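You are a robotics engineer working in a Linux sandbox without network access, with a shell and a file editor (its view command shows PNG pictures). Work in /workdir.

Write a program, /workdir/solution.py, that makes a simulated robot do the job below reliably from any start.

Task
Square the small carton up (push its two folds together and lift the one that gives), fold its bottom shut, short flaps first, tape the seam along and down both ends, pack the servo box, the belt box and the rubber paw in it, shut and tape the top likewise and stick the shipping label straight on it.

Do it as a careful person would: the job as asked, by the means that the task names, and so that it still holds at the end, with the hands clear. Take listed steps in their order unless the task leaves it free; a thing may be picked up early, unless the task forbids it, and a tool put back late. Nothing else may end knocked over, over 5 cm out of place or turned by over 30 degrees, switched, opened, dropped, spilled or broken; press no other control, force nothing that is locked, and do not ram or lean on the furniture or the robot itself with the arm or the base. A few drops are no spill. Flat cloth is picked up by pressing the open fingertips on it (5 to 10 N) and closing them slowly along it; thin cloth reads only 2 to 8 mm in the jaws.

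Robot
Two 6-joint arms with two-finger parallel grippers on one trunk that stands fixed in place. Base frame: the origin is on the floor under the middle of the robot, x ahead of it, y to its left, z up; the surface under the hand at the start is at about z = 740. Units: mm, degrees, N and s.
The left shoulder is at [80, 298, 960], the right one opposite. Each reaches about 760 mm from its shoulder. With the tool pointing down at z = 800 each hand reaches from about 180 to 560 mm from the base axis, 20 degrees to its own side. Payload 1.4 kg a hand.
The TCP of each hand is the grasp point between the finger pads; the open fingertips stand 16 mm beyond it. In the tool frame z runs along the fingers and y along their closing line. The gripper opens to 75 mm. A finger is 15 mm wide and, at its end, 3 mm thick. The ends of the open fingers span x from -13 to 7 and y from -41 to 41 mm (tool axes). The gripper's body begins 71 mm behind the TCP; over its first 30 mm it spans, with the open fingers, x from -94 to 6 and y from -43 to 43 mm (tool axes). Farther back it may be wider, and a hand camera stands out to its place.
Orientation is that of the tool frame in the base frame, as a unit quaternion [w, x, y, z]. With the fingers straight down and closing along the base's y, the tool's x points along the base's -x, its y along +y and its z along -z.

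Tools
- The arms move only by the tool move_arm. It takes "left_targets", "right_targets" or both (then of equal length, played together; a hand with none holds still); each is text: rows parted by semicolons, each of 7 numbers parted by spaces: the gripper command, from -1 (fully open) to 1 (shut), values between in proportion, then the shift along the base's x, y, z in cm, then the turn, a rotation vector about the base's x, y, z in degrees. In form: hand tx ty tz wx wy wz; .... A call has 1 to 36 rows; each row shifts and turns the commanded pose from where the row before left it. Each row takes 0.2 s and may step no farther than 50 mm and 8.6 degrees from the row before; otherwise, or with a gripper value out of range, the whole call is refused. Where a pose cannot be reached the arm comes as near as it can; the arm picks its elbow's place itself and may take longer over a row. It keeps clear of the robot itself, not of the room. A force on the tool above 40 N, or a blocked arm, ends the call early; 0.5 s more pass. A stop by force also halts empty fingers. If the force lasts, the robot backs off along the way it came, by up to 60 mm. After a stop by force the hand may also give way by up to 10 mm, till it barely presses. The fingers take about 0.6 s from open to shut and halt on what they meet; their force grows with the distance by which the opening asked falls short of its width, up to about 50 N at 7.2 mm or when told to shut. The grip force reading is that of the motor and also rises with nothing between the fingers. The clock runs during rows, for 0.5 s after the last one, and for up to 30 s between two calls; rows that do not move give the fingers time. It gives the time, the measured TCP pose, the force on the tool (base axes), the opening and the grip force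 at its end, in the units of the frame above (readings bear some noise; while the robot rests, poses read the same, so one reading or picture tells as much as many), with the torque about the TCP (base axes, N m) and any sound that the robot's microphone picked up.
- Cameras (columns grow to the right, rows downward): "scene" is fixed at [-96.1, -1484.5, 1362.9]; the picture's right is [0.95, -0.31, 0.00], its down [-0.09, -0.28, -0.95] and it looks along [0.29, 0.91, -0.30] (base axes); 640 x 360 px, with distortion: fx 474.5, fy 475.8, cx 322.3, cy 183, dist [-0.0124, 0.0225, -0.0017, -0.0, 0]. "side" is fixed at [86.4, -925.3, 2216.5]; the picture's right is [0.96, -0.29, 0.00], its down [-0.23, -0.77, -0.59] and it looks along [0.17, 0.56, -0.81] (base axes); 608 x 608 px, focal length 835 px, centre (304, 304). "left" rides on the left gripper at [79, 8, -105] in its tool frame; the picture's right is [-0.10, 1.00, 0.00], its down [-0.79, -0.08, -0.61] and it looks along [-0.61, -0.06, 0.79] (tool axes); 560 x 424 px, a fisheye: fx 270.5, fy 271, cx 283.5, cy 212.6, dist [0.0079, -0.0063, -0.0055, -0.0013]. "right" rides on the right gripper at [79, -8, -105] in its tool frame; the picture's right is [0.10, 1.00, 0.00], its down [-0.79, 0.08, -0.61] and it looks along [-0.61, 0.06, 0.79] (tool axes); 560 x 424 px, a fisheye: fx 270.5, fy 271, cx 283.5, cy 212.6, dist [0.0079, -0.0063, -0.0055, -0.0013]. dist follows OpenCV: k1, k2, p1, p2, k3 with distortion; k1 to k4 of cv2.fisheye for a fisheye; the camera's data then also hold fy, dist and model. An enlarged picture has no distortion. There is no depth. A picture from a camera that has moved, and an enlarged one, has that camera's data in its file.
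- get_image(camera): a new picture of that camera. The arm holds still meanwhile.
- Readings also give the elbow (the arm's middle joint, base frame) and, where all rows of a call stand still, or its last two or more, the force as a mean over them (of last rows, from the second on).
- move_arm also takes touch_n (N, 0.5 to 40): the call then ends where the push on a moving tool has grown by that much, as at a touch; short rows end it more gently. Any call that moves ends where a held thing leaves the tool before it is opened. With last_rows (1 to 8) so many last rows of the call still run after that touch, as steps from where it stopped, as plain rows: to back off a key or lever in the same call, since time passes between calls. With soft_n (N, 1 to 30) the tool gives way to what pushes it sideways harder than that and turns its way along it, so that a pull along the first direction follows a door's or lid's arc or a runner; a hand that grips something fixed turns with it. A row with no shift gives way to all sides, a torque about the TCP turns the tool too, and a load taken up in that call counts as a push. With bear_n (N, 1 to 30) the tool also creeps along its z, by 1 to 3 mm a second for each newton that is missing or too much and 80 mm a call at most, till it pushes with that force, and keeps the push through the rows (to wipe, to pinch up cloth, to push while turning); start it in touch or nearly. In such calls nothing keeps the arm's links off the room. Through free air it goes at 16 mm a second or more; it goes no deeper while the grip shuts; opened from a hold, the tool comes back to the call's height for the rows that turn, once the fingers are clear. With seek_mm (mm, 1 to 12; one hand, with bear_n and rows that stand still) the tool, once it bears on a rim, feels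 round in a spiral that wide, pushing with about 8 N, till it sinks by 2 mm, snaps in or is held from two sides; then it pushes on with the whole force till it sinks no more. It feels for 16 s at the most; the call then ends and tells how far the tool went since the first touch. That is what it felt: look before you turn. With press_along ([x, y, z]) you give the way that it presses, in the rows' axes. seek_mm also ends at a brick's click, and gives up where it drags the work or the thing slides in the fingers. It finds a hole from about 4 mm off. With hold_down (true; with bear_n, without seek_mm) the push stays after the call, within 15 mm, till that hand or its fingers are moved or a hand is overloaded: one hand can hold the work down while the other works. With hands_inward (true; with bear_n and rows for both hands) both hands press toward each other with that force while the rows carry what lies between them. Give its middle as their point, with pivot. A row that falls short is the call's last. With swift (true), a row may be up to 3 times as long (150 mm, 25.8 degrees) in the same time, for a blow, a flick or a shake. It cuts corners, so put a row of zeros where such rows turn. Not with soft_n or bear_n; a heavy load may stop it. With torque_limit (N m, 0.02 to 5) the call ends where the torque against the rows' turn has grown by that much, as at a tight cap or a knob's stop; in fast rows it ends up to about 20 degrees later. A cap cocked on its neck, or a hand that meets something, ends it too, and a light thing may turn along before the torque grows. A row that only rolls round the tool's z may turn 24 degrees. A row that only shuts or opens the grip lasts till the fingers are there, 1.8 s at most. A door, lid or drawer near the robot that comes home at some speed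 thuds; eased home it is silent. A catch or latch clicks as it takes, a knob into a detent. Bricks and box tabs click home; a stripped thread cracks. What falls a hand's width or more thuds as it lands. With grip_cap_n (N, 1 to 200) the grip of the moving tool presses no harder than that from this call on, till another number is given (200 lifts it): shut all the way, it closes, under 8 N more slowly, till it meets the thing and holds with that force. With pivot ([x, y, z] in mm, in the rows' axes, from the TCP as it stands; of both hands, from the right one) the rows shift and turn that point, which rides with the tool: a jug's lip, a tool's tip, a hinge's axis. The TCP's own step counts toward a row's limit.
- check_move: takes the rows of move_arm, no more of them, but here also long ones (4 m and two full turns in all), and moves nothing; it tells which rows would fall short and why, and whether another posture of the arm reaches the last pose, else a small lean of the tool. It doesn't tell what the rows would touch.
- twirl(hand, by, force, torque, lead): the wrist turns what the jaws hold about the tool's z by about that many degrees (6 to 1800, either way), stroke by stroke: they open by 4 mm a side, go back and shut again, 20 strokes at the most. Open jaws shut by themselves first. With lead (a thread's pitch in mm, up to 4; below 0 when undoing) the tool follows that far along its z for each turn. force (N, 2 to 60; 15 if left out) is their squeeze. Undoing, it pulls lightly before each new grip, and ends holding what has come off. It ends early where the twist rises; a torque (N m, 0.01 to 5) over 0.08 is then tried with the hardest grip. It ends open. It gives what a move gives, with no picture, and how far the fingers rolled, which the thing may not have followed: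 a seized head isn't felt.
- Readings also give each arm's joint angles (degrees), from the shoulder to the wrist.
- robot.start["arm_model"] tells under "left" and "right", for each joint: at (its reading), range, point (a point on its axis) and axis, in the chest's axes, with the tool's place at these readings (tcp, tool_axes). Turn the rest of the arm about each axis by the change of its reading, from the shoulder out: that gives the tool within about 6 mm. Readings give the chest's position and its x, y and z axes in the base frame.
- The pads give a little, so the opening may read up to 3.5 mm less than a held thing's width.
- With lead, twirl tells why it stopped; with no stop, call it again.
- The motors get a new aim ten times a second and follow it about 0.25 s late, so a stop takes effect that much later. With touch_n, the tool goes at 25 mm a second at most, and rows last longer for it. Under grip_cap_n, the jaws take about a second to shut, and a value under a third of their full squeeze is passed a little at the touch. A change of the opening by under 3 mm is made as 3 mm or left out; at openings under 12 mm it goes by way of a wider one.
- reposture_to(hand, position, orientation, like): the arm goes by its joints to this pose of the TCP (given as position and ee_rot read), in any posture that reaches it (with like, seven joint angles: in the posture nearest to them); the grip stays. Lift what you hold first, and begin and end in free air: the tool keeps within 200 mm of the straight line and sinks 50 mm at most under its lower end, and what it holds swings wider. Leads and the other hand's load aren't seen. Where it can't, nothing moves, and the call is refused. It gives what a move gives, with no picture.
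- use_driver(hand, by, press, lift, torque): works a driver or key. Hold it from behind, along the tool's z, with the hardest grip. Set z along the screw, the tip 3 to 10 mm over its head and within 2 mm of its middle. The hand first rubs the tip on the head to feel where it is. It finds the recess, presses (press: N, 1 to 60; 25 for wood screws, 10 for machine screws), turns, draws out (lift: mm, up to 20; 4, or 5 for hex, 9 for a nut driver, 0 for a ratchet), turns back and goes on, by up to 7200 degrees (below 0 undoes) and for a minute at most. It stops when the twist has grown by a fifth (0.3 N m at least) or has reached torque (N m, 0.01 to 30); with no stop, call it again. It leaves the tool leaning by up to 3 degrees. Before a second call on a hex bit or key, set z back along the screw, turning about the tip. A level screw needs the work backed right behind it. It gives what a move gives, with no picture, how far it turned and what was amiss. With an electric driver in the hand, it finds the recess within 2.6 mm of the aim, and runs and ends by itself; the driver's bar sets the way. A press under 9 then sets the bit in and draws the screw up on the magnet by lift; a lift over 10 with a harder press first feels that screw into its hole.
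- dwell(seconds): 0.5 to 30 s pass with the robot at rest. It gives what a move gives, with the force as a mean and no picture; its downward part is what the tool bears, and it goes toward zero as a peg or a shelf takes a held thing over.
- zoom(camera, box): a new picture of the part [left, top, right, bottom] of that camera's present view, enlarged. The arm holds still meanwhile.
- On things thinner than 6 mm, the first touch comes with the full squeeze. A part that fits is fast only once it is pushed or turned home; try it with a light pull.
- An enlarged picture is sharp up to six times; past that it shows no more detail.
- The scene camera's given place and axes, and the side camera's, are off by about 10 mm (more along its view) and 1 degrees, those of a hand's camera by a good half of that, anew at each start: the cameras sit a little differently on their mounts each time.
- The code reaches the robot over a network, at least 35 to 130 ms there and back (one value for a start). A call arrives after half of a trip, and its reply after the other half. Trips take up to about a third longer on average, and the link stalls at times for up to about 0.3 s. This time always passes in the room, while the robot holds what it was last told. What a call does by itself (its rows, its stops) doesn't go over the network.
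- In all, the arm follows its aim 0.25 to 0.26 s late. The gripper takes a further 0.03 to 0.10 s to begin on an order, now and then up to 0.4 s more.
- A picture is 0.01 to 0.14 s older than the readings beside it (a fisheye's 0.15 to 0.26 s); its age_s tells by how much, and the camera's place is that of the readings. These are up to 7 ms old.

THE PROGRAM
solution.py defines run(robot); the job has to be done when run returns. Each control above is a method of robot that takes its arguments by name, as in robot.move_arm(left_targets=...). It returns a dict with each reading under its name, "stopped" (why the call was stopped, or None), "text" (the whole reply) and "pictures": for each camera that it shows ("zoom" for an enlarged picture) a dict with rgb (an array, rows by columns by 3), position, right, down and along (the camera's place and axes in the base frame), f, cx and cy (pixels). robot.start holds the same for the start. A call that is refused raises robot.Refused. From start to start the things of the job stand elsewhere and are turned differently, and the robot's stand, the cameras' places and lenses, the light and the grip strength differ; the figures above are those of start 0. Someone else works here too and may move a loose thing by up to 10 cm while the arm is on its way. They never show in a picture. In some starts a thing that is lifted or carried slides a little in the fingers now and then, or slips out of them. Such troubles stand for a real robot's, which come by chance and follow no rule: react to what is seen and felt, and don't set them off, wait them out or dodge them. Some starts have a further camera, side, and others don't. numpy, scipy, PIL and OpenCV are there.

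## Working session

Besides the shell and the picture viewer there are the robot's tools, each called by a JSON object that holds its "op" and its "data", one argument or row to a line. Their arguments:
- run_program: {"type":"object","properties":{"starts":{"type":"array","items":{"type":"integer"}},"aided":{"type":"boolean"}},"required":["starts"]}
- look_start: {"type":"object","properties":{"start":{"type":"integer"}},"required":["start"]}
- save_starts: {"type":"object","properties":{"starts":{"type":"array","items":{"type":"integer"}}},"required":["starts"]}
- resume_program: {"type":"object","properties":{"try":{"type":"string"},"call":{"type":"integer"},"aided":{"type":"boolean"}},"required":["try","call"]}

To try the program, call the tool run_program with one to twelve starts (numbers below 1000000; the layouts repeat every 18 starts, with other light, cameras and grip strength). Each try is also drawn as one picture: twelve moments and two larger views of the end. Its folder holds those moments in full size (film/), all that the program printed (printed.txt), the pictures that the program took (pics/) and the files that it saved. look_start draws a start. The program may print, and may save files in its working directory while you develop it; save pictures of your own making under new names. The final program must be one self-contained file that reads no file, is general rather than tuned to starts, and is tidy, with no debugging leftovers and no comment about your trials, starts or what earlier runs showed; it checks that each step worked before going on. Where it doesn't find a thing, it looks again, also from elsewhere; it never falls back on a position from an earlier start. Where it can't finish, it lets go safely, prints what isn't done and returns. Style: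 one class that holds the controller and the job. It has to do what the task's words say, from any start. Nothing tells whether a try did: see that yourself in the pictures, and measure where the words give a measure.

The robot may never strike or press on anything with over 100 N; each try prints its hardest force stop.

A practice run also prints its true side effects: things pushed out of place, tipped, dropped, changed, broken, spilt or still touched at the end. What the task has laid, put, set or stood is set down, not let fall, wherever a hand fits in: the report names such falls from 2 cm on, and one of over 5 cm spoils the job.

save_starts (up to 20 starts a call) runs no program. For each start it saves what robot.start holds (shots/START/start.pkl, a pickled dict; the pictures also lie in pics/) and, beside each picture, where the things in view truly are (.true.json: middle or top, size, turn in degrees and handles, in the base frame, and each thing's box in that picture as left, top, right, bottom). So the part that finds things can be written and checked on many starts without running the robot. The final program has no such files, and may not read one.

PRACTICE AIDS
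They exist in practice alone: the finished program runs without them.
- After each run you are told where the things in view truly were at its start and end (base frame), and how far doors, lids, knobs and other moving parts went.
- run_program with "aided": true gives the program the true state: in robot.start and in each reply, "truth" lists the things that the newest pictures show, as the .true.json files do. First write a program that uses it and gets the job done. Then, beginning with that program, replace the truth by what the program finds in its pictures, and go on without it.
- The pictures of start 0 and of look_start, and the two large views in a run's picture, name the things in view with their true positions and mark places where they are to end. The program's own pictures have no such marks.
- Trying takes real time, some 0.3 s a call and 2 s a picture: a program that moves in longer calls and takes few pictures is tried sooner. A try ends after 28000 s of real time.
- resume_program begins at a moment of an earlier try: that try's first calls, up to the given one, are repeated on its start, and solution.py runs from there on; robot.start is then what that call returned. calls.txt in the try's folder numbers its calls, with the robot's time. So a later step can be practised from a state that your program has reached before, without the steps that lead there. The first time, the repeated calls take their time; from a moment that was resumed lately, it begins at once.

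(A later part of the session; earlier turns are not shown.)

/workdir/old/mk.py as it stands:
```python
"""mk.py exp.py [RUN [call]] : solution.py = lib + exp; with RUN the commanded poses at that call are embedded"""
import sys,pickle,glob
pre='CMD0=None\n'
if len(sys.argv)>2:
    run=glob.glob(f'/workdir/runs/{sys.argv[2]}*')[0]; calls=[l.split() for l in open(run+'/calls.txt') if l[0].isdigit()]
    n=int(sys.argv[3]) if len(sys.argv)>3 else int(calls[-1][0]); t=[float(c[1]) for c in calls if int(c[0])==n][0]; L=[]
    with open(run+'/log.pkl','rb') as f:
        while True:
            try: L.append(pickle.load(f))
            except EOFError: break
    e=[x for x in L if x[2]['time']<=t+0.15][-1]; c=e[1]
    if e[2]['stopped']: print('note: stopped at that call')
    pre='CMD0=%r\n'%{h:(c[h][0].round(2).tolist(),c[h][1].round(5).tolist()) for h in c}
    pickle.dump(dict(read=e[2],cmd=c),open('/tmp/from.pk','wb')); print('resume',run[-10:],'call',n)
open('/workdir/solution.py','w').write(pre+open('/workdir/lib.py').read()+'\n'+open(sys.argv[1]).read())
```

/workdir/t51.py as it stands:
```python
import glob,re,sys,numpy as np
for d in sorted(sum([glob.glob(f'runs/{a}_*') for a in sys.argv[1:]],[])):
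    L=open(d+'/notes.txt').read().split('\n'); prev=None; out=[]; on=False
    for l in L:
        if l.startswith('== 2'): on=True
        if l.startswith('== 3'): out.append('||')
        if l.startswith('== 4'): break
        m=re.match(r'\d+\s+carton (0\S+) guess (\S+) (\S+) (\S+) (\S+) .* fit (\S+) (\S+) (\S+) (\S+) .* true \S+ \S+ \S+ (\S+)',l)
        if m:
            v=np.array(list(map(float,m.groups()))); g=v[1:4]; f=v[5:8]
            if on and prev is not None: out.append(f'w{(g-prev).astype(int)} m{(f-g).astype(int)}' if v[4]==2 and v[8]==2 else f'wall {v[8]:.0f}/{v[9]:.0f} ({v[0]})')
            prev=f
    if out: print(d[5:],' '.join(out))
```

{"op": "run_program", "data": {
  "starts": [106,102,112,100,110,116,117,119],
  "aided": true
}}

```text
start 106: the program ran to its end; ended at 296 s after 117 calls; force stops 0; side effects: none; picture: runs/091_start106/film.png
truly, at the start (base frame, mm): small carton middle [433.0, 27.0, 742.0], turned -89.0 degrees; servo box middle [294.0, 316.0, 764.0], turned 7.0 degrees; small carton inside top [391.0, 26.0, 818.0], turned -89.0 degrees; belt box middle [340.0, 402.0, 761.0], turned 2.0 degrees; rubber paw middle [397.0, 326.0, 764.0], turned -176.0 degrees; shipping label middle [507.0, 309.0, 815.0], turned -87.0 degrees; order board middle [343.0, 358.0, 744.0], turned 4.0 degrees; small carton left bottom flap middle [350.0, 60.0, 748.0], turned to 0.0 degrees (shut 90.0, open 0.0); small carton front bottom flap middle [347.0, 25.0, 742.0], turned to 0.0 degrees (shut 90.0, open 0.0); small carton left wall middle [432.0, 62.0, 748.0], turned to 2.0 degrees (shut 90.0, open 0.0); small carton back bottom flap middle [350.0, -125.0, 751.0], turned to 0.0 degrees (shut 90.0,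 open 0.0); label feeder middle [533.0, 310.0, 777.0], turned -87.0 degrees; small carton right bottom flap middle [355.0, -160.0, 744.0], turned to -0.0 degrees (shut 90.0, open 0.0); small carton back wall middle [437.0, -123.0, 751.0], turned to 178.0 degrees (shut 90.0, open 0.0); small carton left top flap middle [514.0, 64.0, 748.0], turned to 0.0 degrees (shut 90.0, open 0.0); small carton right wall middle [438.0, -158.0, 744.0], turned to 2.0 degrees (shut 90.0, open 0.0)
truly, at the end (base frame, mm): small carton middle [449.0, -52.0, 742.0], turned -84.0 degrees; servo box middle [294.0, 316.0, 764.0], turned 7.0 degrees; small carton inside top [407.0, -57.0, 819.0], turned -84.0 degrees; belt box middle [340.0, 402.0, 761.0], turned 2.0 degrees; rubber paw middle [397.0, 326.0, 764.0], turned -176.0 degrees; shipping label middle [507.0, 309.0, 815.0], turned -87.0 degrees; small carton back bottom flap middle [363.0, -63.0, 896.0], turned to 0.0 degrees (shut 90.0, open 0.0); small carton back wall middle [449.0, -53.0, 895.0], turned to 90.5 degrees (shut 90.0, open 0.0); small carton left bottom flap middle [355.0, 49.0, 819.0], turned to 0.1 degrees (shut 90.0, open 0.0); small carton right bottom flap middle [380.0, -173.0, 819.0], turned to -0.0 degrees (shut 90.0, open 0.0); small carton left wall middle [436.0, 58.0, 819.0], turned to 89.5 degrees (shut 90.0, open 0.0); small carton right wall middle [462.0, -164.0, 819.0], turned to 89.5 degrees (shut 90.0, open 0.0); small carton back top flap middle [535.0, -43.0, 895.0], turned to 0.0 degrees (shut 90.0, open 0.0); small carton right top flap middle [544.0, -155.0, 818.0], turned to -0.0 degrees (shut 90.0, open 0.0); small carton left top flap middle [518.0, 68.0, 819.0], turned to 0.0 degrees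 (shut 90.0, open 0.0); small carton front bottom flap middle [363.0, -62.0, 742.0], turned to -0.1 degrees (shut 90.0, open 0.0)
truly, parts that move: small carton left bottom flap turns from 90 (shut) to 0 (open) degrees: 0 at the start, 0 to 0.1 on the way, 0.1 at the end; small carton front bottom flap turns from 90 (shut) to 0 (open) degrees: 0 at the start, -0.1 to 0.1 on the way, -0.1 at the end; small carton left wall turns from 90 (shut) to 0 (open) degrees: 2 at the start, 2 to 135 on the way, 89.5 at the end; small carton back bottom flap turns from 90 (shut) to 0 (open) degrees: 0 at the start, 0 to 0 on the way, 0 at the end; small carton right bottom flap turns from 90 (shut) to 0 (open) degrees: -0 at the start, -0 to -0 on the way, -0 at the end; small carton back wall turns from 90 (shut) to 0 (open) degrees: 178 at the start, 45 to 178 on the way, 90.5 at the end; small carton left top flap turns from 90 (shut) to 0 (open) degrees: 0 at the start, 0 to 0 on the way, 0 at the end; small carton right wall turns from 90 (shut) to 0 (open) degrees: 2 at the start, 2 to 135 on the way, 89.5 at the end
The carton is packed, taped and labelled.

start 102: the program ran to its end; ended at 296 s after 106 calls; force stops 0; side effects: none; picture: runs/091_start102/film.png
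truly, at the start (base frame, mm): small carton middle [504.0, -74.0, 742.0], turned -90.0 degrees; servo box middle [426.0, 326.0, 764.0], turned -92.0 degrees; small carton inside top [462.0, -74.0, 818.0], turned -90.0 degrees; belt box middle [503.0, 267.0, 761.0], turned -97.0 degrees; rubber paw middle [419.0, 222.0, 764.0], turned 85.0 degrees; shipping label middle [645.0, 190.0, 815.0], turned -92.0 degrees; small carton left bottom flap middle [422.0, -39.0, 748.0], turned to 0.0 degrees (shut 90.0, open 0.0); small carton front bottom flap middle [418.0, -74.0, 742.0], turned to 0.0 degrees (shut 90.0, open 0.0); shop rag middle [133.0, 772.0, 961.0], its own corners [[243.0, 658.0, 961.0], [249.0, 876.0, 961.0], [29.0, 882.0, 961.0], [23.0, 664.0, 961.0]], 100% lying open; small carton back bottom flap middle [417.0, -224.0, 751.0], turned to 0.0 degrees (shut 90.0, open 0.0); small carton left wall middle [504.0, -39.0, 748.0], turned to 2.0 degrees (shut 90.0, open 0.0); top tool chest drawer middle [-50.0, 617.0, 872.0], slid to 0.0 (shut 0.0, open 375.0); small carton right bottom flap middle [421.0, -259.0, 744.0], turned to -0.0 degrees (shut 90.0, open 0.0); small carton back wall middle [504.0, -224.0, 751.0], turned to 178.0 degrees (shut 90.0, open 0.0); second tool chest drawer middle [-50.0, 617.0, 779.0], slid to 0.0 (shut 0.0, open 375.0); small carton right wall middle [504.0, -259.0, 744.0], turned to 2.0 degrees (shut 90.0, open 0.0)
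truly, at the end (base frame, mm): small carton middle [458.0, -37.0, 742.0], turned -78.0 degrees; servo box middle [426.0, 326.0, 764.0], turned -92.0 degrees; small carton inside top [417.0, -46.0, 819.0], turned -78.0 degrees; belt box middle [503.0, 267.0, 761.0], turned -97.0 degrees; rubber paw middle [419.0, 222.0, 764.0], turned 85.0 degrees; shipping label middle [645.0, 190.0, 815.0], turned -92.0 degrees; small carton back bottom flap middle [374.0, -57.0, 895.0], turned to 0.0 degrees (shut 90.0, open 0.0); small carton back wall middle [459.0, -39.0, 895.0], turned to 90.7 degrees (shut 90.0, open 0.0); small carton right bottom flap middle [402.0, -165.0, 819.0], turned to 0.0 degrees (shut 90.0, open 0.0); small carton left bottom flap middle [354.0, 53.0, 819.0], turned to 0.3 degrees (shut 90.0, open 0.0); small carton right wall middle [482.0, -148.0, 819.0], turned to 89.3 degrees (shut 90.0, open 0.0); small carton left wall middle [435.0, 71.0, 819.0], turned to 89.3 degrees (shut 90.0, open 0.0); small carton back top flap middle [543.0, -21.0, 895.0], turned to 0.0 degrees (shut 90.0, open 0.0); small carton right top flap middle [563.0, -130.0, 818.0], turned to -0.0 degrees (shut 90.0, open 0.0); small carton left top flap middle [515.0, 89.0, 819.0], turned to 0.0 degrees (shut 90.0, open 0.0); small carton front bottom flap middle [374.0, -56.0, 742.0], turned to -0.1 degrees (shut 90.0, open 0.0)
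truly, parts that move: small carton left bottom flap turns from 90 (shut) to 0 (open) degrees: 0 at the start, 0 to 0.3 on the way, 0.3 at the end; small carton front bottom flap turns from 90 (shut) to 0 (open) degrees: 0 at the start, -0.1 to 0.1 on the way, -0.1 at the end; small carton back bottom flap turns from 90 (shut) to 0 (open) degrees: 0 at the start, 0 to 0 on the way, 0 at the end; small carton left wall turns from 90 (shut) to 0 (open) degrees: 2 at the start, 2 to 135 on the way, 89.3 at the end; top tool chest drawer slides from 0 (shut) to 375 (open) mm: 0 at the start, 0 to 0 on the way, 0 at the end; small carton right bottom flap turns from 90 (shut) to 0 (open) degrees: -0 at the start, -0 to -0 on the way, 0 at the end; small carton back wall turns from 90 (shut) to 0 (open) degrees: 178 at the start, 45 to 178 on the way, 90.7 at the end; second tool chest drawer slides from 0 (shut) to 375 (open) mm: 0 at the start, 0 to 0 on the way, 0 at the end
The carton is packed, taped and labelled.

start 112: the program ran to its end; ended at 401 s after 162 calls; force stops 0; side effects: none; picture: runs/091_start112/film.png
truly, at the start (base frame, mm): small carton middle [509.0, 43.0, 742.0], turned -93.0 degrees; servo box middle [435.0, 254.0, 764.0], turned 94.0 degrees; small carton inside top [467.0, 45.0, 818.0], turned -93.0 degrees; belt box middle [352.0, 304.0, 761.0], turned 89.0 degrees; rubber paw middle [431.0, 357.0, 764.0], turned -89.0 degrees; shipping label middle [585.0, 303.0, 815.0], turned -91.0 degrees; order board middle [396.0, 305.0, 744.0], turned 91.0 degrees; small carton back bottom flap middle [415.0, -102.0, 751.0], turned to 0.0 degrees (shut 90.0, open 0.0); small carton front bottom flap middle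 [423.0, 48.0, 742.0], turned to 0.0 degrees (shut 90.0, open 0.0); small carton left bottom flap middle [429.0, 83.0, 748.0], turned to 0.0 degrees (shut 90.0, open 0.0); small carton right bottom flap middle [418.0, -137.0, 744.0], turned to -0.0 degrees (shut 90.0, open 0.0); small carton back wall middle [502.0, -106.0, 751.0], turned to 178.0 degrees (shut 90.0, open 0.0); small carton left wall middle [511.0, 78.0, 748.0], turned to 2.0 degrees (shut 90.0, open 0.0); small carton right wall middle [500.0, -142.0, 744.0], turned to 2.0 degrees (shut 90.0, open 0.0); label feeder middle [611.0, 302.0, 777.0], turned -91.0 degrees; small carton back top flap middle [588.0, -111.0, 751.0], turned to 0.0 degrees (shut 90.0, open 0.0)
truly, at the end (base frame, mm): small carton middle [453.0, -20.0, 742.0], turned -75.0 degrees; servo box middle [435.0, 254.0, 764.0], turned 94.0 degrees; small carton inside top [413.0, -31.0, 819.0], turned -75.0 degrees; belt box middle [352.0, 304.0, 761.0], turned 89.0 degrees; rubber paw middle [431.0, 357.0, 764.0], turned -89.0 degrees; shipping label middle [585.0, 303.0, 815.0], turned -91.0 degrees; small carton back bottom flap middle [370.0, -45.0, 896.0], turned to 0.0 degrees (shut 90.0, open 0.0); small carton back wall middle [454.0, -22.0, 895.0], turned to 90.9 degrees (shut 90.0, open 0.0); small carton right bottom flap middle [403.0, -151.0, 819.0], turned to 0.0 degrees (shut 90.0, open 0.0); small carton left bottom flap middle [344.0, 65.0, 819.0], turned to 0.1 degrees (shut 90.0, open 0.0); small carton right wall middle [483.0, -129.0, 819.0], turned to 89.1 degrees (shut 90.0, open 0.0); small carton back top flap middle [537.0, 1.0, 895.0], turned to -0.1 degrees (shut 90.0, open 0.0); small carton left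 wall middle [424.0, 87.0, 819.0], turned to 89.1 degrees (shut 90.0, open 0.0); small carton right top flap middle [562.0, -107.0, 818.0], turned to -0.0 degrees (shut 90.0, open 0.0); small carton left top flap middle [504.0, 109.0, 819.0], turned to 0.0 degrees (shut 90.0, open 0.0); small carton front bottom flap middle [370.0, -43.0, 742.0], turned to -0.1 degrees (shut 90.0, open 0.0)
truly, parts that move: small carton back bottom flap turns from 90 (shut) to 0 (open) degrees: 0 at the start, 0 to 0 on the way, 0 at the end; small carton front bottom flap turns from 90 (shut) to 0 (open) degrees: 0 at the start, -0.1 to 0.1 on the way, -0.1 at the end; small carton left bottom flap turns from 90 (shut) to 0 (open) degrees: 0 at the start, 0 to 0.1 on the way, 0.1 at the end; small carton right bottom flap turns from 90 (shut) to 0 (open) degrees: -0 at the start, -0 to -0 on the way, 0 at the end; small carton back wall turns from 90 (shut) to 0 (open) degrees: 178 at the start, 45 to 178 on the way, 90.9 at the end; small carton left wall turns from 90 (shut) to 0 (open) degrees: 2 at the start, 2 to 135 on the way, 89.1 at the end; small carton right wall turns from 90 (shut) to 0 (open) degrees: 2 at the start, 2 to 135 on the way, 89.1 at the end; small carton back top flap turns from 90 (shut) to 0 (open) degrees: 0 at the start, -0.1 to 0 on the way, -0.1 at the end
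The carton is packed, taped and labelled.

start 100: the program ran to its end; ended at 273 s after 104 calls; force stops 0; side effects: none; picture: runs/091_start100/film.png
truly, at the start (base frame, mm): small carton middle [418.0, -88.0, 742.0], turned -109.0 degrees; servo box middle [379.0, 203.0, 764.0], turned -173.0 degrees; small carton inside top [378.0, -75.0, 818.0], turned -109.0 degrees; belt box middle [332.0, 118.0, 761.0], turned -178.0 degrees; rubber paw middle [275.0, 194.0, 764.0], turned 4.0 degrees; shipping label middle [532.0, 199.0, 815.0], turned -113.0 degrees; small carton front bottom flap middle [336.0, -61.0, 742.0], turned to 0.0 degrees (shut 90.0, open 0.0); small carton left bottom flap middle [351.0, -29.0, 748.0], turned to 0.0 degrees (shut 90.0, open 0.0); order board middle [329.0, 161.0, 744.0], turned -176.0 degrees; small carton left wall middle [430.0, -55.0, 748.0], turned to 2.0 degrees (shut 90.0, open 0.0); small carton back bottom flap middle [289.0, -203.0, 751.0], turned to 0.0 degrees (shut 90.0, open 0.0); small carton back wall middle [371.0, -230.0, 751.0], turned to 178.0 degrees (shut 90.0, open 0.0); small carton right bottom flap middle [281.0, -237.0, 744.0], turned to -0.0 degrees (shut 90.0, open 0.0); small carton right wall middle [360.0, -264.0, 744.0], turned to 2.0 degrees (shut 90.0, open 0.0); small carton left top flap middle [508.0, -81.0, 748.0], turned to 0.0 degrees (shut 90.0, open 0.0); small carton front top flap middle [500.0, -115.0, 742.0], turned to 0.0 degrees (shut 90.0, open 0.0)
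truly, at the end (base frame, mm): small carton middle [423.0, -82.0, 742.0], turned -81.0 degrees; servo box middle [379.0, 203.0, 764.0], turned -173.0 degrees; small carton inside top [382.0, -89.0, 819.0], turned -81.0 degrees; belt box middle [332.0, 118.0, 761.0], turned -178.0 degrees; rubber paw middle [275.0, 194.0, 764.0], turned 4.0 degrees; shipping label middle [532.0, 199.0, 815.0], turned -113.0 degrees; small carton back bottom flap middle [338.0, -98.0, 895.0], turned to 0.0 degrees (shut 90.0, open 0.0); small carton back wall middle [423.0, -84.0, 895.0], turned to 90.7 degrees (shut 90.0, open 0.0); small carton right bottom flap middle [360.0, -207.0, 819.0], turned to 0.0 degrees (shut 90.0, open 0.0); small carton left bottom flap middle [324.0, 14.0, 819.0], turned to 0.1 degrees (shut 90.0, open 0.0); small carton back top flap middle [509.0, -70.0, 895.0], turned to 0.0 degrees (shut 90.0, open 0.0); small carton right wall middle [441.0, -194.0, 819.0], turned to 89.3 degrees (shut 90.0, open 0.0); small carton left wall middle [405.0, 27.0, 819.0], turned to 89.3 degrees (shut 90.0, open 0.0); small carton right top flap middle [523.0, -180.0, 818.0], turned to -0.0 degrees (shut 90.0, open 0.0); small carton left top flap middle [487.0, 40.0, 819.0], turned to 0.0 degrees (shut 90.0, open 0.0); small carton front bottom flap middle [338.0, -96.0, 742.0], turned to -0.1 degrees (shut 90.0, open 0.0)
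truly, parts that move: small carton front bottom flap turns from 90 (shut) to 0 (open) degrees: 0 at the start, -0.1 to 0.1 on the way, -0.1 at the end; small carton left bottom flap turns from 90 (shut) to 0 (open) degrees: 0 at the start, 0 to 0.1 on the way, 0.1 at the end; small carton left wall turns from 90 (shut) to 0 (open) degrees: 2 at the start, 2 to 135 on the way, 89.3 at the end; small carton back bottom flap turns from 90 (shut) to 0 (open) degrees: 0 at the start, 0 to 0 on the way, 0 at the end; small carton back wall turns from 90 (shut) to 0 (open) degrees: 178 at the start, 45 to 178 on the way, 90.7 at the end; small carton right bottom flap turns from 90 (shut) to 0 (open) degrees: -0 at the start, -0 to -0 on the way, 0 at the end; small carton right wall turns from 90 (shut) to 0 (open) degrees: 2 at the start, 2 to 135 on the way, 89.3 at the end; small carton left top flap turns from 90 (shut) to 0 (open) degrees: 0 at the start, 0 to 0 on the way, 0 at the end
The carton is packed, taped and labelled.

start 110: the program ran to its end; ended at 414 s after 161 calls; force stops 0; side effects: none; picture: runs/091_start110/film.png
truly, at the start (base frame, mm): small carton middle [511.0, -93.0, 742.0], turned -179.0 degrees; servo box middle [440.0, 171.0, 764.0], turned 150.0 degrees; small carton inside top [510.0, -51.0, 818.0], turned -179.0 degrees; belt box middle [352.0, 130.0, 761.0], turned 145.0 degrees; rubber paw middle [352.0, 225.0, 764.0], turned -33.0 degrees; shipping label middle [552.0, 205.0, 815.0], turned -90.0 degrees; small carton back wall middle [361.0, -97.0, 751.0], turned to 178.0 degrees (shut 90.0, open 0.0); small carton right wall middle [326.0, -98.0, 744.0], turned to 2.0 degrees (shut 90.0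, open 0.0); small carton right top flap middle [328.0, -180.0, 744.0], turned to -0.0 degrees (shut 90.0, open 0.0); small carton back top flap middle [363.0, -183.0, 751.0], turned to 0.0 degrees (shut 90.0, open 0.0); order board middle [376.0, 167.0, 744.0], turned 147.0 degrees; small carton right bottom flap middle [324.0, -15.0, 744.0], turned to -0.0 degrees (shut 90.0, open 0.0); small carton back bottom flap middle [359.0, -11.0, 751.0], turned to 0.0 degrees (shut 90.0, open 0.0); small carton front top flap middle [513.0, -179.0, 742.0], turned to 0.0 degrees (shut 90.0, open 0.0); label feeder middle [578.0, 205.0, 777.0], turned -90.0 degrees; small carton front bottom flap middle [509.0, -7.0, 742.0], turned to 0.0 degrees (shut 90.0, open 0.0)
truly, at the end (base frame, mm): small carton middle [438.0, -93.0, 742.0], turned -84.0 degrees; servo box middle [440.0, 171.0, 764.0], turned 150.0 degrees; small carton inside top [397.0, -97.0, 819.0], turned -84.0 degrees; belt box middle [352.0, 130.0, 761.0], turned 145.0 degrees; rubber paw middle [352.0, 225.0, 764.0], turned -33.0 degrees; shipping label middle [552.0, 205.0, 815.0], turned -90.0 degrees; small carton back bottom flap middle [353.0, -104.0, 895.0], turned to 0.4 degrees (shut 90.0, open 0.0); small carton back wall middle [439.0, -95.0, 895.0], turned to 91.0 degrees (shut 90.0, open 0.0); small carton left bottom flap middle [345.0, 9.0, 819.0], turned to 0.4 degrees (shut 90.0, open 0.0); small carton right bottom flap middle [368.0, -213.0, 819.0], turned to -0.0 degrees (shut 90.0, open 0.0); small carton right wall middle [450.0, -205.0, 819.0], turned to 89.0 degrees (shut 90.0, open 0.0); small carton left wall middle [427.0, 18.0, 819.0], turned to 89.0 degrees (shut 90.0, open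 0.0); small carton back top flap middle [525.0, -86.0, 895.0], turned to 0.4 degrees (shut 90.0, open 0.0); small carton right top flap middle [532.0, -197.0, 818.0], turned to -0.0 degrees (shut 90.0, open 0.0); small carton left top flap middle [509.0, 26.0, 819.0], turned to 0.0 degrees (shut 90.0, open 0.0); small carton front bottom flap middle [352.0, -101.0, 742.0], turned to -0.1 degrees (shut 90.0, open 0.0)
truly, parts that move: small carton back wall turns from 90 (shut) to 0 (open) degrees: 178 at the start, 45 to 178 on the way, 91 at the end; small carton right wall turns from 90 (shut) to 0 (open) degrees: 2 at the start, 2 to 135 on the way, 89 at the end; small carton right top flap turns from 90 (shut) to 0 (open) degrees: -0 at the start, -0.1 to -0 on the way, -0 at the end; small carton back top flap turns from 90 (shut) to 0 (open) degrees: 0 at the start, 0 to 0.5 on the way, 0.4 at the end; small carton right bottom flap turns from 90 (shut) to 0 (open) degrees: -0 at the start, -0.1 to -0 on the way, -0 at the end; small carton back bottom flap turns from 90 (shut) to 0 (open) degrees: 0 at the start, 0 to 0.5 on the way, 0.4 at the end; small carton front top flap turns from 90 (shut) to 0 (open) degrees: 0 at the start, 0 to 0.1 on the way, 0.1 at the end; small carton front bottom flap turns from 90 (shut) to 0 (open) degrees: 0 at the start, -0.1 to 0.1 on the way, -0.1 at the end
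The carton is packed, taped and labelled.

start 116: the program ran to its end; ended at 278 s after 105 calls; force stops 0; side effects: none; picture: runs/091_start116/film.png
truly, at the start (base frame, mm): small carton middle [513.0, -3.0, 742.0], turned -103.0 degrees; servo box middle [461.0, 274.0, 764.0], turned 78.0 degrees; small carton inside top [472.0, 6.0, 818.0], turned -103.0 degrees; belt box middle [395.0, 345.0, 761.0], turned 73.0 degrees; rubber paw middle [486.0, 375.0, 764.0], turned -105.0 degrees; shipping label middle [642.0, 326.0, 815.0], turned -92.0 degrees; order board middle [438.0, 334.0, 744.0], turned 75.0 degrees; small carton back bottom flap middle [395.0, -130.0, 751.0], turned to 0.0 degrees (shut 90.0, open 0.0); small carton front bottom flap middle [429.0, 16.0, 742.0], turned to 0.0 degrees (shut 90.0, open 0.0); small carton left bottom flap middle [441.0, 50.0, 748.0], turned to 0.0 degrees (shut 90.0, open 0.0); small carton back wall middle [479.0, -149.0, 751.0], turned to 178.0 degrees (shut 90.0, open 0.0); small carton left wall middle [521.0, 31.0, 748.0], turned to 2.0 degrees (shut 90.0, open 0.0); label feeder middle [668.0, 325.0, 777.0], turned -92.0 degrees; small carton back top flap middle [563.0, -169.0, 751.0], turned to 0.0 degrees (shut 90.0, open 0.0); small carton front top flap middle [597.0, -23.0, 742.0], turned to 0.0 degrees (shut 90.0, open 0.0); small carton left top flap middle [601.0, 12.0, 748.0], turned to 0.0 degrees (shut 90.0, open 0.0)
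truly, at the end (base frame, mm): small carton middle [457.0, -33.0, 742.0], turned -81.0 degrees; servo box middle [461.0, 274.0, 764.0], turned 78.0 degrees; small carton inside top [415.0, -40.0, 819.0], turned -81.0 degrees; belt box middle [395.0, 345.0, 761.0], turned 73.0 degrees; rubber paw middle [486.0, 375.0, 764.0], turned -105.0 degrees; shipping label middle [642.0, 326.0, 815.0], turned -92.0 degrees; small carton back bottom flap middle [372.0, -49.0, 896.0], turned to 0.0 degrees (shut 90.0, open 0.0); small carton back wall middle [457.0, -35.0, 895.0], turned to 91.0 degrees (shut 90.0, open 0.0); small carton left bottom flap middle [358.0, 63.0, 819.0], turned to 0.0 degrees (shut 90.0, open 0.0); small carton right bottom flap middle [393.0, -158.0, 819.0], turned to -0.0 degrees (shut 90.0, open 0.0); small carton right wall middle [475.0, -144.0, 819.0], turned to 89.0 degrees (shut 90.0, open 0.0); small carton left wall middle [439.0, 76.0, 819.0], turned to 89.0 degrees (shut 90.0, open 0.0); small carton back top flap middle [542.0, -21.0, 895.0], turned to 0.0 degrees (shut 90.0, open 0.0); small carton right top flap middle [556.0, -131.0, 818.0], turned to -0.0 degrees (shut 90.0, open 0.0); small carton left top flap middle [520.0, 89.0, 819.0], turned to 0.0 degrees (shut 90.0, open 0.0); small carton front bottom flap middle [371.0, -47.0, 742.0], turned to -0.1 degrees (shut 90.0, open 0.0)
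truly, parts that move: small carton back bottom flap turns from 90 (shut) to 0 (open) degrees: 0 at the start, 0 to 0 on the way, 0 at the end; small carton front bottom flap turns from 90 (shut) to 0 (open) degrees: 0 at the start, -0.1 to 0.1 on the way, -0.1 at the end; small carton left bottom flap turns from 90 (shut) to 0 (open) degrees: 0 at the start, 0 to 0 on the way, 0 at the end; small carton back wall turns from 90 (shut) to 0 (open) degrees: 178 at the start, 45 to 178 on the way, 91 at the end; small carton left wall turns from 90 (shut) to 0 (open) degrees: 2 at the start, 2 to 135 on the way, 89 at the end; small carton back top flap turns from 90 (shut) to 0 (open) degrees: 0 at the start, 0 to 0 on the way, 0 at the end; small carton front top flap turns from 90 (shut) to 0 (open) degrees: 0 at the start, 0 to 0.1 on the way, 0.1 at the end; small carton left top flap turns from 90 (shut) to 0 (open) degrees: 0 at the start, 0 to 0 on the way, 0 at the end
The carton is packed, taped and labelled.

start 117: the program ran to its end; ended at 281 s after 105 calls; force stops 0; side effects: none; picture: runs/091_start117/film.png
truly, at the start (base frame, mm): small carton middle [492.0, 29.0, 742.0], turned -93.0 degrees; servo box middle [386.0, 305.0, 764.0], turned -6.0 degrees; small carton inside top [450.0, 31.0, 818.0], turned -93.0 degrees; belt box middle [450.0, 378.0, 761.0], turned -11.0 degrees; rubber paw middle [489.0, 290.0, 764.0], turned 171.0 degrees; shipping label middle [634.0, 329.0, 815.0], turned -93.0 degrees; order board middle [443.0, 334.0, 744.0], turned -9.0 degrees; small carton back bottom flap middle [399.0, -117.0, 751.0], turned to 0.0 degrees (shut 90.0, open 0.0); small carton front bottom flap middle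 [406.0, 33.0, 742.0], turned to 0.0 degrees (shut 90.0, open 0.0); small carton left bottom flap middle [411.0, 67.0, 748.0], turned to 0.0 degrees (shut 90.0, open 0.0); small carton right bottom flap middle [401.0, -152.0, 744.0], turned to -0.0 degrees (shut 90.0, open 0.0); small carton back wall middle [485.0, -121.0, 751.0], turned to 178.0 degrees (shut 90.0, open 0.0); small carton left wall middle [493.0, 64.0, 748.0], turned to 2.0 degrees (shut 90.0, open 0.0); small carton right wall middle [484.0, -156.0, 744.0], turned to 2.0 degrees (shut 90.0, open 0.0); label feeder middle [660.0, 328.0, 777.0], turned -93.0 degrees; small carton back top flap middle [571.0, -125.0, 751.0], turned to 0.0 degrees (shut 90.0, open 0.0)
truly, at the end (base frame, mm): small carton middle [451.0, -22.0, 742.0], turned -73.0 degrees; servo box middle [386.0, 305.0, 764.0], turned -6.0 degrees; small carton inside top [411.0, -34.0, 819.0], turned -73.0 degrees; belt box middle [450.0, 378.0, 761.0], turned -11.0 degrees; rubber paw middle [489.0, 290.0, 764.0], turned 171.0 degrees; shipping label middle [634.0, 329.0, 815.0], turned -93.0 degrees; small carton back bottom flap middle [369.0, -49.0, 895.0], turned to 0.0 degrees (shut 90.0, open 0.0); small carton back wall middle [452.0, -24.0, 895.0], turned to 90.7 degrees (shut 90.0, open 0.0); small carton right bottom flap middle [405.0, -154.0, 819.0], turned to -0.0 degrees (shut 90.0, open 0.0); small carton left bottom flap middle [340.0, 60.0, 819.0], turned to 0.1 degrees (shut 90.0, open 0.0); small carton right wall middle [484.0, -130.0, 819.0], turned to 89.3 degrees (shut 90.0, open 0.0); small carton back top flap middle [534.0, 1.0, 895.0], turned to 0.0 degrees (shut 90.0, open 0.0); small carton left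 wall middle [419.0, 84.0, 819.0], turned to 89.3 degrees (shut 90.0, open 0.0); small carton right top flap middle [563.0, -106.0, 818.0], turned to -0.0 degrees (shut 90.0, open 0.0); small carton left top flap middle [498.0, 108.0, 819.0], turned to 0.0 degrees (shut 90.0, open 0.0); small carton front bottom flap middle [368.0, -47.0, 742.0], turned to -0.1 degrees (shut 90.0, open 0.0)
truly, parts that move: small carton back bottom flap turns from 90 (shut) to 0 (open) degrees: 0 at the start, 0 to 0 on the way, 0 at the end; small carton front bottom flap turns from 90 (shut) to 0 (open) degrees: 0 at the start, -0.1 to 0.3 on the way, -0.1 at the end; small carton left bottom flap turns from 90 (shut) to 0 (open) degrees: 0 at the start, 0 to 0.1 on the way, 0.1 at the end; small carton right bottom flap turns from 90 (shut) to 0 (open) degrees: -0 at the start, -0 to -0 on the way, -0 at the end; small carton back wall turns from 90 (shut) to 0 (open) degrees: 178 at the start, 45 to 178 on the way, 90.7 at the end; small carton left wall turns from 90 (shut) to 0 (open) degrees: 2 at the start, 2 to 135 on the way, 89.3 at the end; small carton right wall turns from 90 (shut) to 0 (open) degrees: 2 at the start, 2 to 135 on the way, 89.3 at the end; small carton back top flap turns from 90 (shut) to 0 (open) degrees: 0 at the start, 0 to 0 on the way, 0 at the end
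The carton is packed, taped and labelled.

start 119: the program ran to its end; ended at 290 s after 105 calls; force stops 0; side effects: none; picture: runs/091_start119/film.png
truly, at the start (base frame, mm): servo box middle [414.0, 139.0, 764.0], turned 98.0 degrees; small carton inside top [408.0, -96.0, 818.0], turned -115.0 degrees; belt box middle [328.0, 183.0, 761.0], turned 93.0 degrees; rubber paw middle [403.0, 242.0, 764.0], turned -85.0 degrees; shipping label middle [560.0, 187.0, 815.0], turned -85.0 degrees; small carton front bottom flap middle [368.0, -77.0, 742.0], turned to 0.0 degrees (shut 90.0, open 0.0); small carton left bottom flap middle [387.0, -47.0, 748.0], turned to 0.0 degrees (shut 90.0, open 0.0); small carton back bottom flap middle [304.0, -213.0, 751.0], turned to 0.0 degrees (shut 90.0, open 0.0); small carton left wall middle [461.0, -82.0, 748.0], turned to 2.0 degrees (shut 90.0, open 0.0); small carton back wall middle [382.0, -250.0, 751.0], turned to 178.0 degrees (shut 90.0, open 0.0); small carton right bottom flap middle [292.0, -246.0, 744.0], turned to -0.0 degrees (shut 90.0, open 0.0); small carton right wall middle [367.0, -282.0, 744.0], turned to 2.0 degrees (shut 90.0, open 0.0); small carton left top flap middle [536.0, -118.0, 748.0], turned to 0.0 degrees (shut 90.0, open 0.0); small carton front top flap middle [524.0, -151.0, 742.0], turned to 0.0 degrees (shut 90.0, open 0.0); order board middle [372.0, 187.0, 744.0], turned 95.0 degrees; small carton back top flap middle [460.0, -287.0, 751.0], turned to 0.0 degrees (shut 90.0, open 0.0)
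truly, at the end (base frame, mm): small carton middle [443.0, -78.0, 742.0], turned -82.0 degrees; servo box middle [414.0, 139.0, 764.0], turned 98.0 degrees; small carton inside top [401.0, -84.0, 819.0], turned -82.0 degrees; belt box middle [328.0, 183.0, 761.0], turned 93.0 degrees; rubber paw middle [403.0, 242.0, 764.0], turned -85.0 degrees; shipping label middle [560.0, 187.0, 815.0], turned -85.0 degrees; small carton back bottom flap middle [358.0, -90.0, 896.0], turned to 0.0 degrees (shut 90.0, open 0.0); small carton back wall middle [443.0, -79.0, 895.0], turned to 90.4 degrees (shut 90.0, open 0.0); small carton right bottom flap middle [377.0, -200.0, 819.0], turned to -0.0 degrees (shut 90.0, open 0.0); small carton left bottom flap middle [346.0, 21.0, 819.0], turned to 0.1 degrees (shut 90.0, open 0.0); small carton right wall middle [458.0, -189.0, 819.0], turned to 89.6 degrees (shut 90.0, open 0.0); small carton left wall middle [428.0, 32.0, 819.0], turned to 89.6 degrees (shut 90.0, open 0.0); small carton back top flap middle [529.0, -67.0, 895.0], turned to 0.0 degrees (shut 90.0, open 0.0); small carton right top flap middle [540.0, -178.0, 818.0], turned to -0.0 degrees (shut 90.0, open 0.0); small carton front bottom flap middle [358.0, -90.0, 742.0], turned to -0.1 degrees (shut 90.0, open 0.0); small carton left top flap middle [510.0, 44.0, 819.0], turned to 0.0 degrees (shut 90.0, open 0.0)
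truly, parts that move: small carton front bottom flap turns from 90 (shut) to 0 (open) degrees: 0 at the start, -0.1 to 0.1 on the way, -0.1 at the end; small carton left bottom flap turns from 90 (shut) to 0 (open) degrees: 0 at the start, 0 to 0.1 on the way, 0.1 at the end; small carton back bottom flap turns from 90 (shut) to 0 (open) degrees: 0 at the start, 0 to 0 on the way, 0 at the end; small carton left wall turns from 90 (shut) to 0 (open) degrees: 2 at the start, 2 to 135.1 on the way, 89.6 at the end; small carton back wall turns from 90 (shut) to 0 (open) degrees: 178 at the start, 45 to 178 on the way, 90.4 at the end; small carton right bottom flap turns from 90 (shut) to 0 (open) degrees: -0 at the start, -0 to -0 on the way, -0 at the end; small carton right wall turns from 90 (shut) to 0 (open) degrees: 2 at the start, 2 to 135.1 on the way, 89.6 at the end; small carton left top flap turns from 90 (shut) to 0 (open) degrees: 0 at the start, 0 to 0 on the way, 0 at the end
The carton is packed, taped and labelled.
```

```bash
cd /workdir && python3 t51.py 091 | tail -40; cat mk.py
```

```text
091_start100 w[39 -3 28] m[-3 -1 -1] || wall 30/31 (0.37) wall 89/89 (0.32)
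091_start102 w[-46  28  12] m[9 3 0] || wall 27/29 (0.25) wall 89/89 (0.23)
091_start106 w[  9 -83   6] m[12  0  0] w[-12   0   0] m[ 5  0 -1] || wall 27/29 (0.3) wall 89/90 (0.33)
091_start110 w[ -34 -102   58] m[ 5  3 -9] w[42 25 50] m[-18 -13 -24] w[18 13 24] m[-19  -7 -18] w[19  7 18] m[-15  -5 -12] w[15  5 12] m[-6 -3 -5] || wall 31/31 (0.33) wall 89/89 (0.3)
091_start112 w[-54 -60  17] m[10  2  1] w[-10  -2  -1] m[12  0  0] w[-12   0   0] m[11 -2  0] w[-11   2   0] m[14 -1  0] w[-14   1   0] m[13 -2  0] || wall 29/30 (0.26) wall 89/89 (0.31)
091_start116 w[-41 -40  24] m[ 8  5 -3] || wall 28/28 (0.28) wall 88/89 (0.28)
091_start117 w[-35 -61  16] m[12  8  3] || wall 27/29 (0.26) wall 89/89 (0.25)
091_start119 w[35 26 38] m[-3 -4 -7] || wall 28/29 (0.27) wall 90/90 (0.27)
"""mk.py [final] [to=N] [from=RUN:STEP] [x=extra.py] [key=value] : builds solution.py"""
import sys,glob,base64,zlib,pickle,os
src=''.join(open(f).read() for f in sorted(glob.glob('/workdir/src/*.py')))
if 'final' not in sys.argv:
    O=dict(a.split('=',1) for a in sys.argv[1:] if '=' in a); O={k:int(v) if v.isdigit() else v for k,v in O.items()}
    if 'from' in O:
        r,k=O['from'].split(':'); run=glob.glob(f'/workdir/runs/{r}*')[0]; b=open(f'{run}/state_{k}.pk','rb').read(); O['state']=base64.b64encode(zlib.compress(b)).decode()
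        print('resume',os.path.basename(run),'call',pickle.loads(b)['_n'],'t',pickle.loads(b)['reading']['time'])
    src+=f'\n\nOPT = {O!r}\n'+open('/workdir/dev.py').read()+open('/workdir/devx.py').read()+(open('/workdir/'+O['x']).read() if 'x' in O else '')
    src+='''
def run(robot):
    d = Dev(robot)
    try: d.work()
    finally: d.index = getattr(d, 'end', 0); d.save('end'); note('end call', d.robot.n, 't', d.reading['time'], 'cpu', round(time.process_time()))
'''
open('/workdir/solution.py','w').write(src); compile(src,'solution.py','exec')
```

```bash
cd /workdir && ls && wc -l src/*.py && awk 'length>130' src/*.py
```

```text
c.py
dev.py
devx.py
dry.py
dryx.py
e.py
e1.py
e2.py
e3.py
e4.py
e5.py
e6.py
e7.py
e8.py
e9.py
g1.py
g2.py
g3.py
g4.py
g5.py
g6.py
geo.py
lib.py
m.sh
mk.py
mont.py
n.sh
off.py
old
pics
runs
s.py
shots
solution.py
src
start0
sub.py
sub_a.py
t1.py
t10.py
t11.py
t12.py
t13.py
t14.py
t15.py
t16.py
t17.py
t18.py
t19.py
t2.py
t20.py
t21.py
t22.py
t23.py
t24.py
t25.py
t26.py
t27.py
t28.py
t29.py
t3.py
t30.py
t31.py
t32.py
t33.py
t34.py
t4.py
t40.py
t41.py
t42.py
t43.py
t44.py
t45.py
t46.py
t47.py
t48.py
t49.py
t5.py
t50.py
t51.py
t6.py
t7.py
t8.py
t9.py
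top.py
txt.py
v
x1.py
x2.py
x3.py
x4.py
x5.py
x6.py
    85 src/a_head.py
   299 src/b_math.py
   329 src/c_shapes.py
   310 src/d_arm.py
   261 src/e_see.py
   806 src/f_job.py
  2090 total
```

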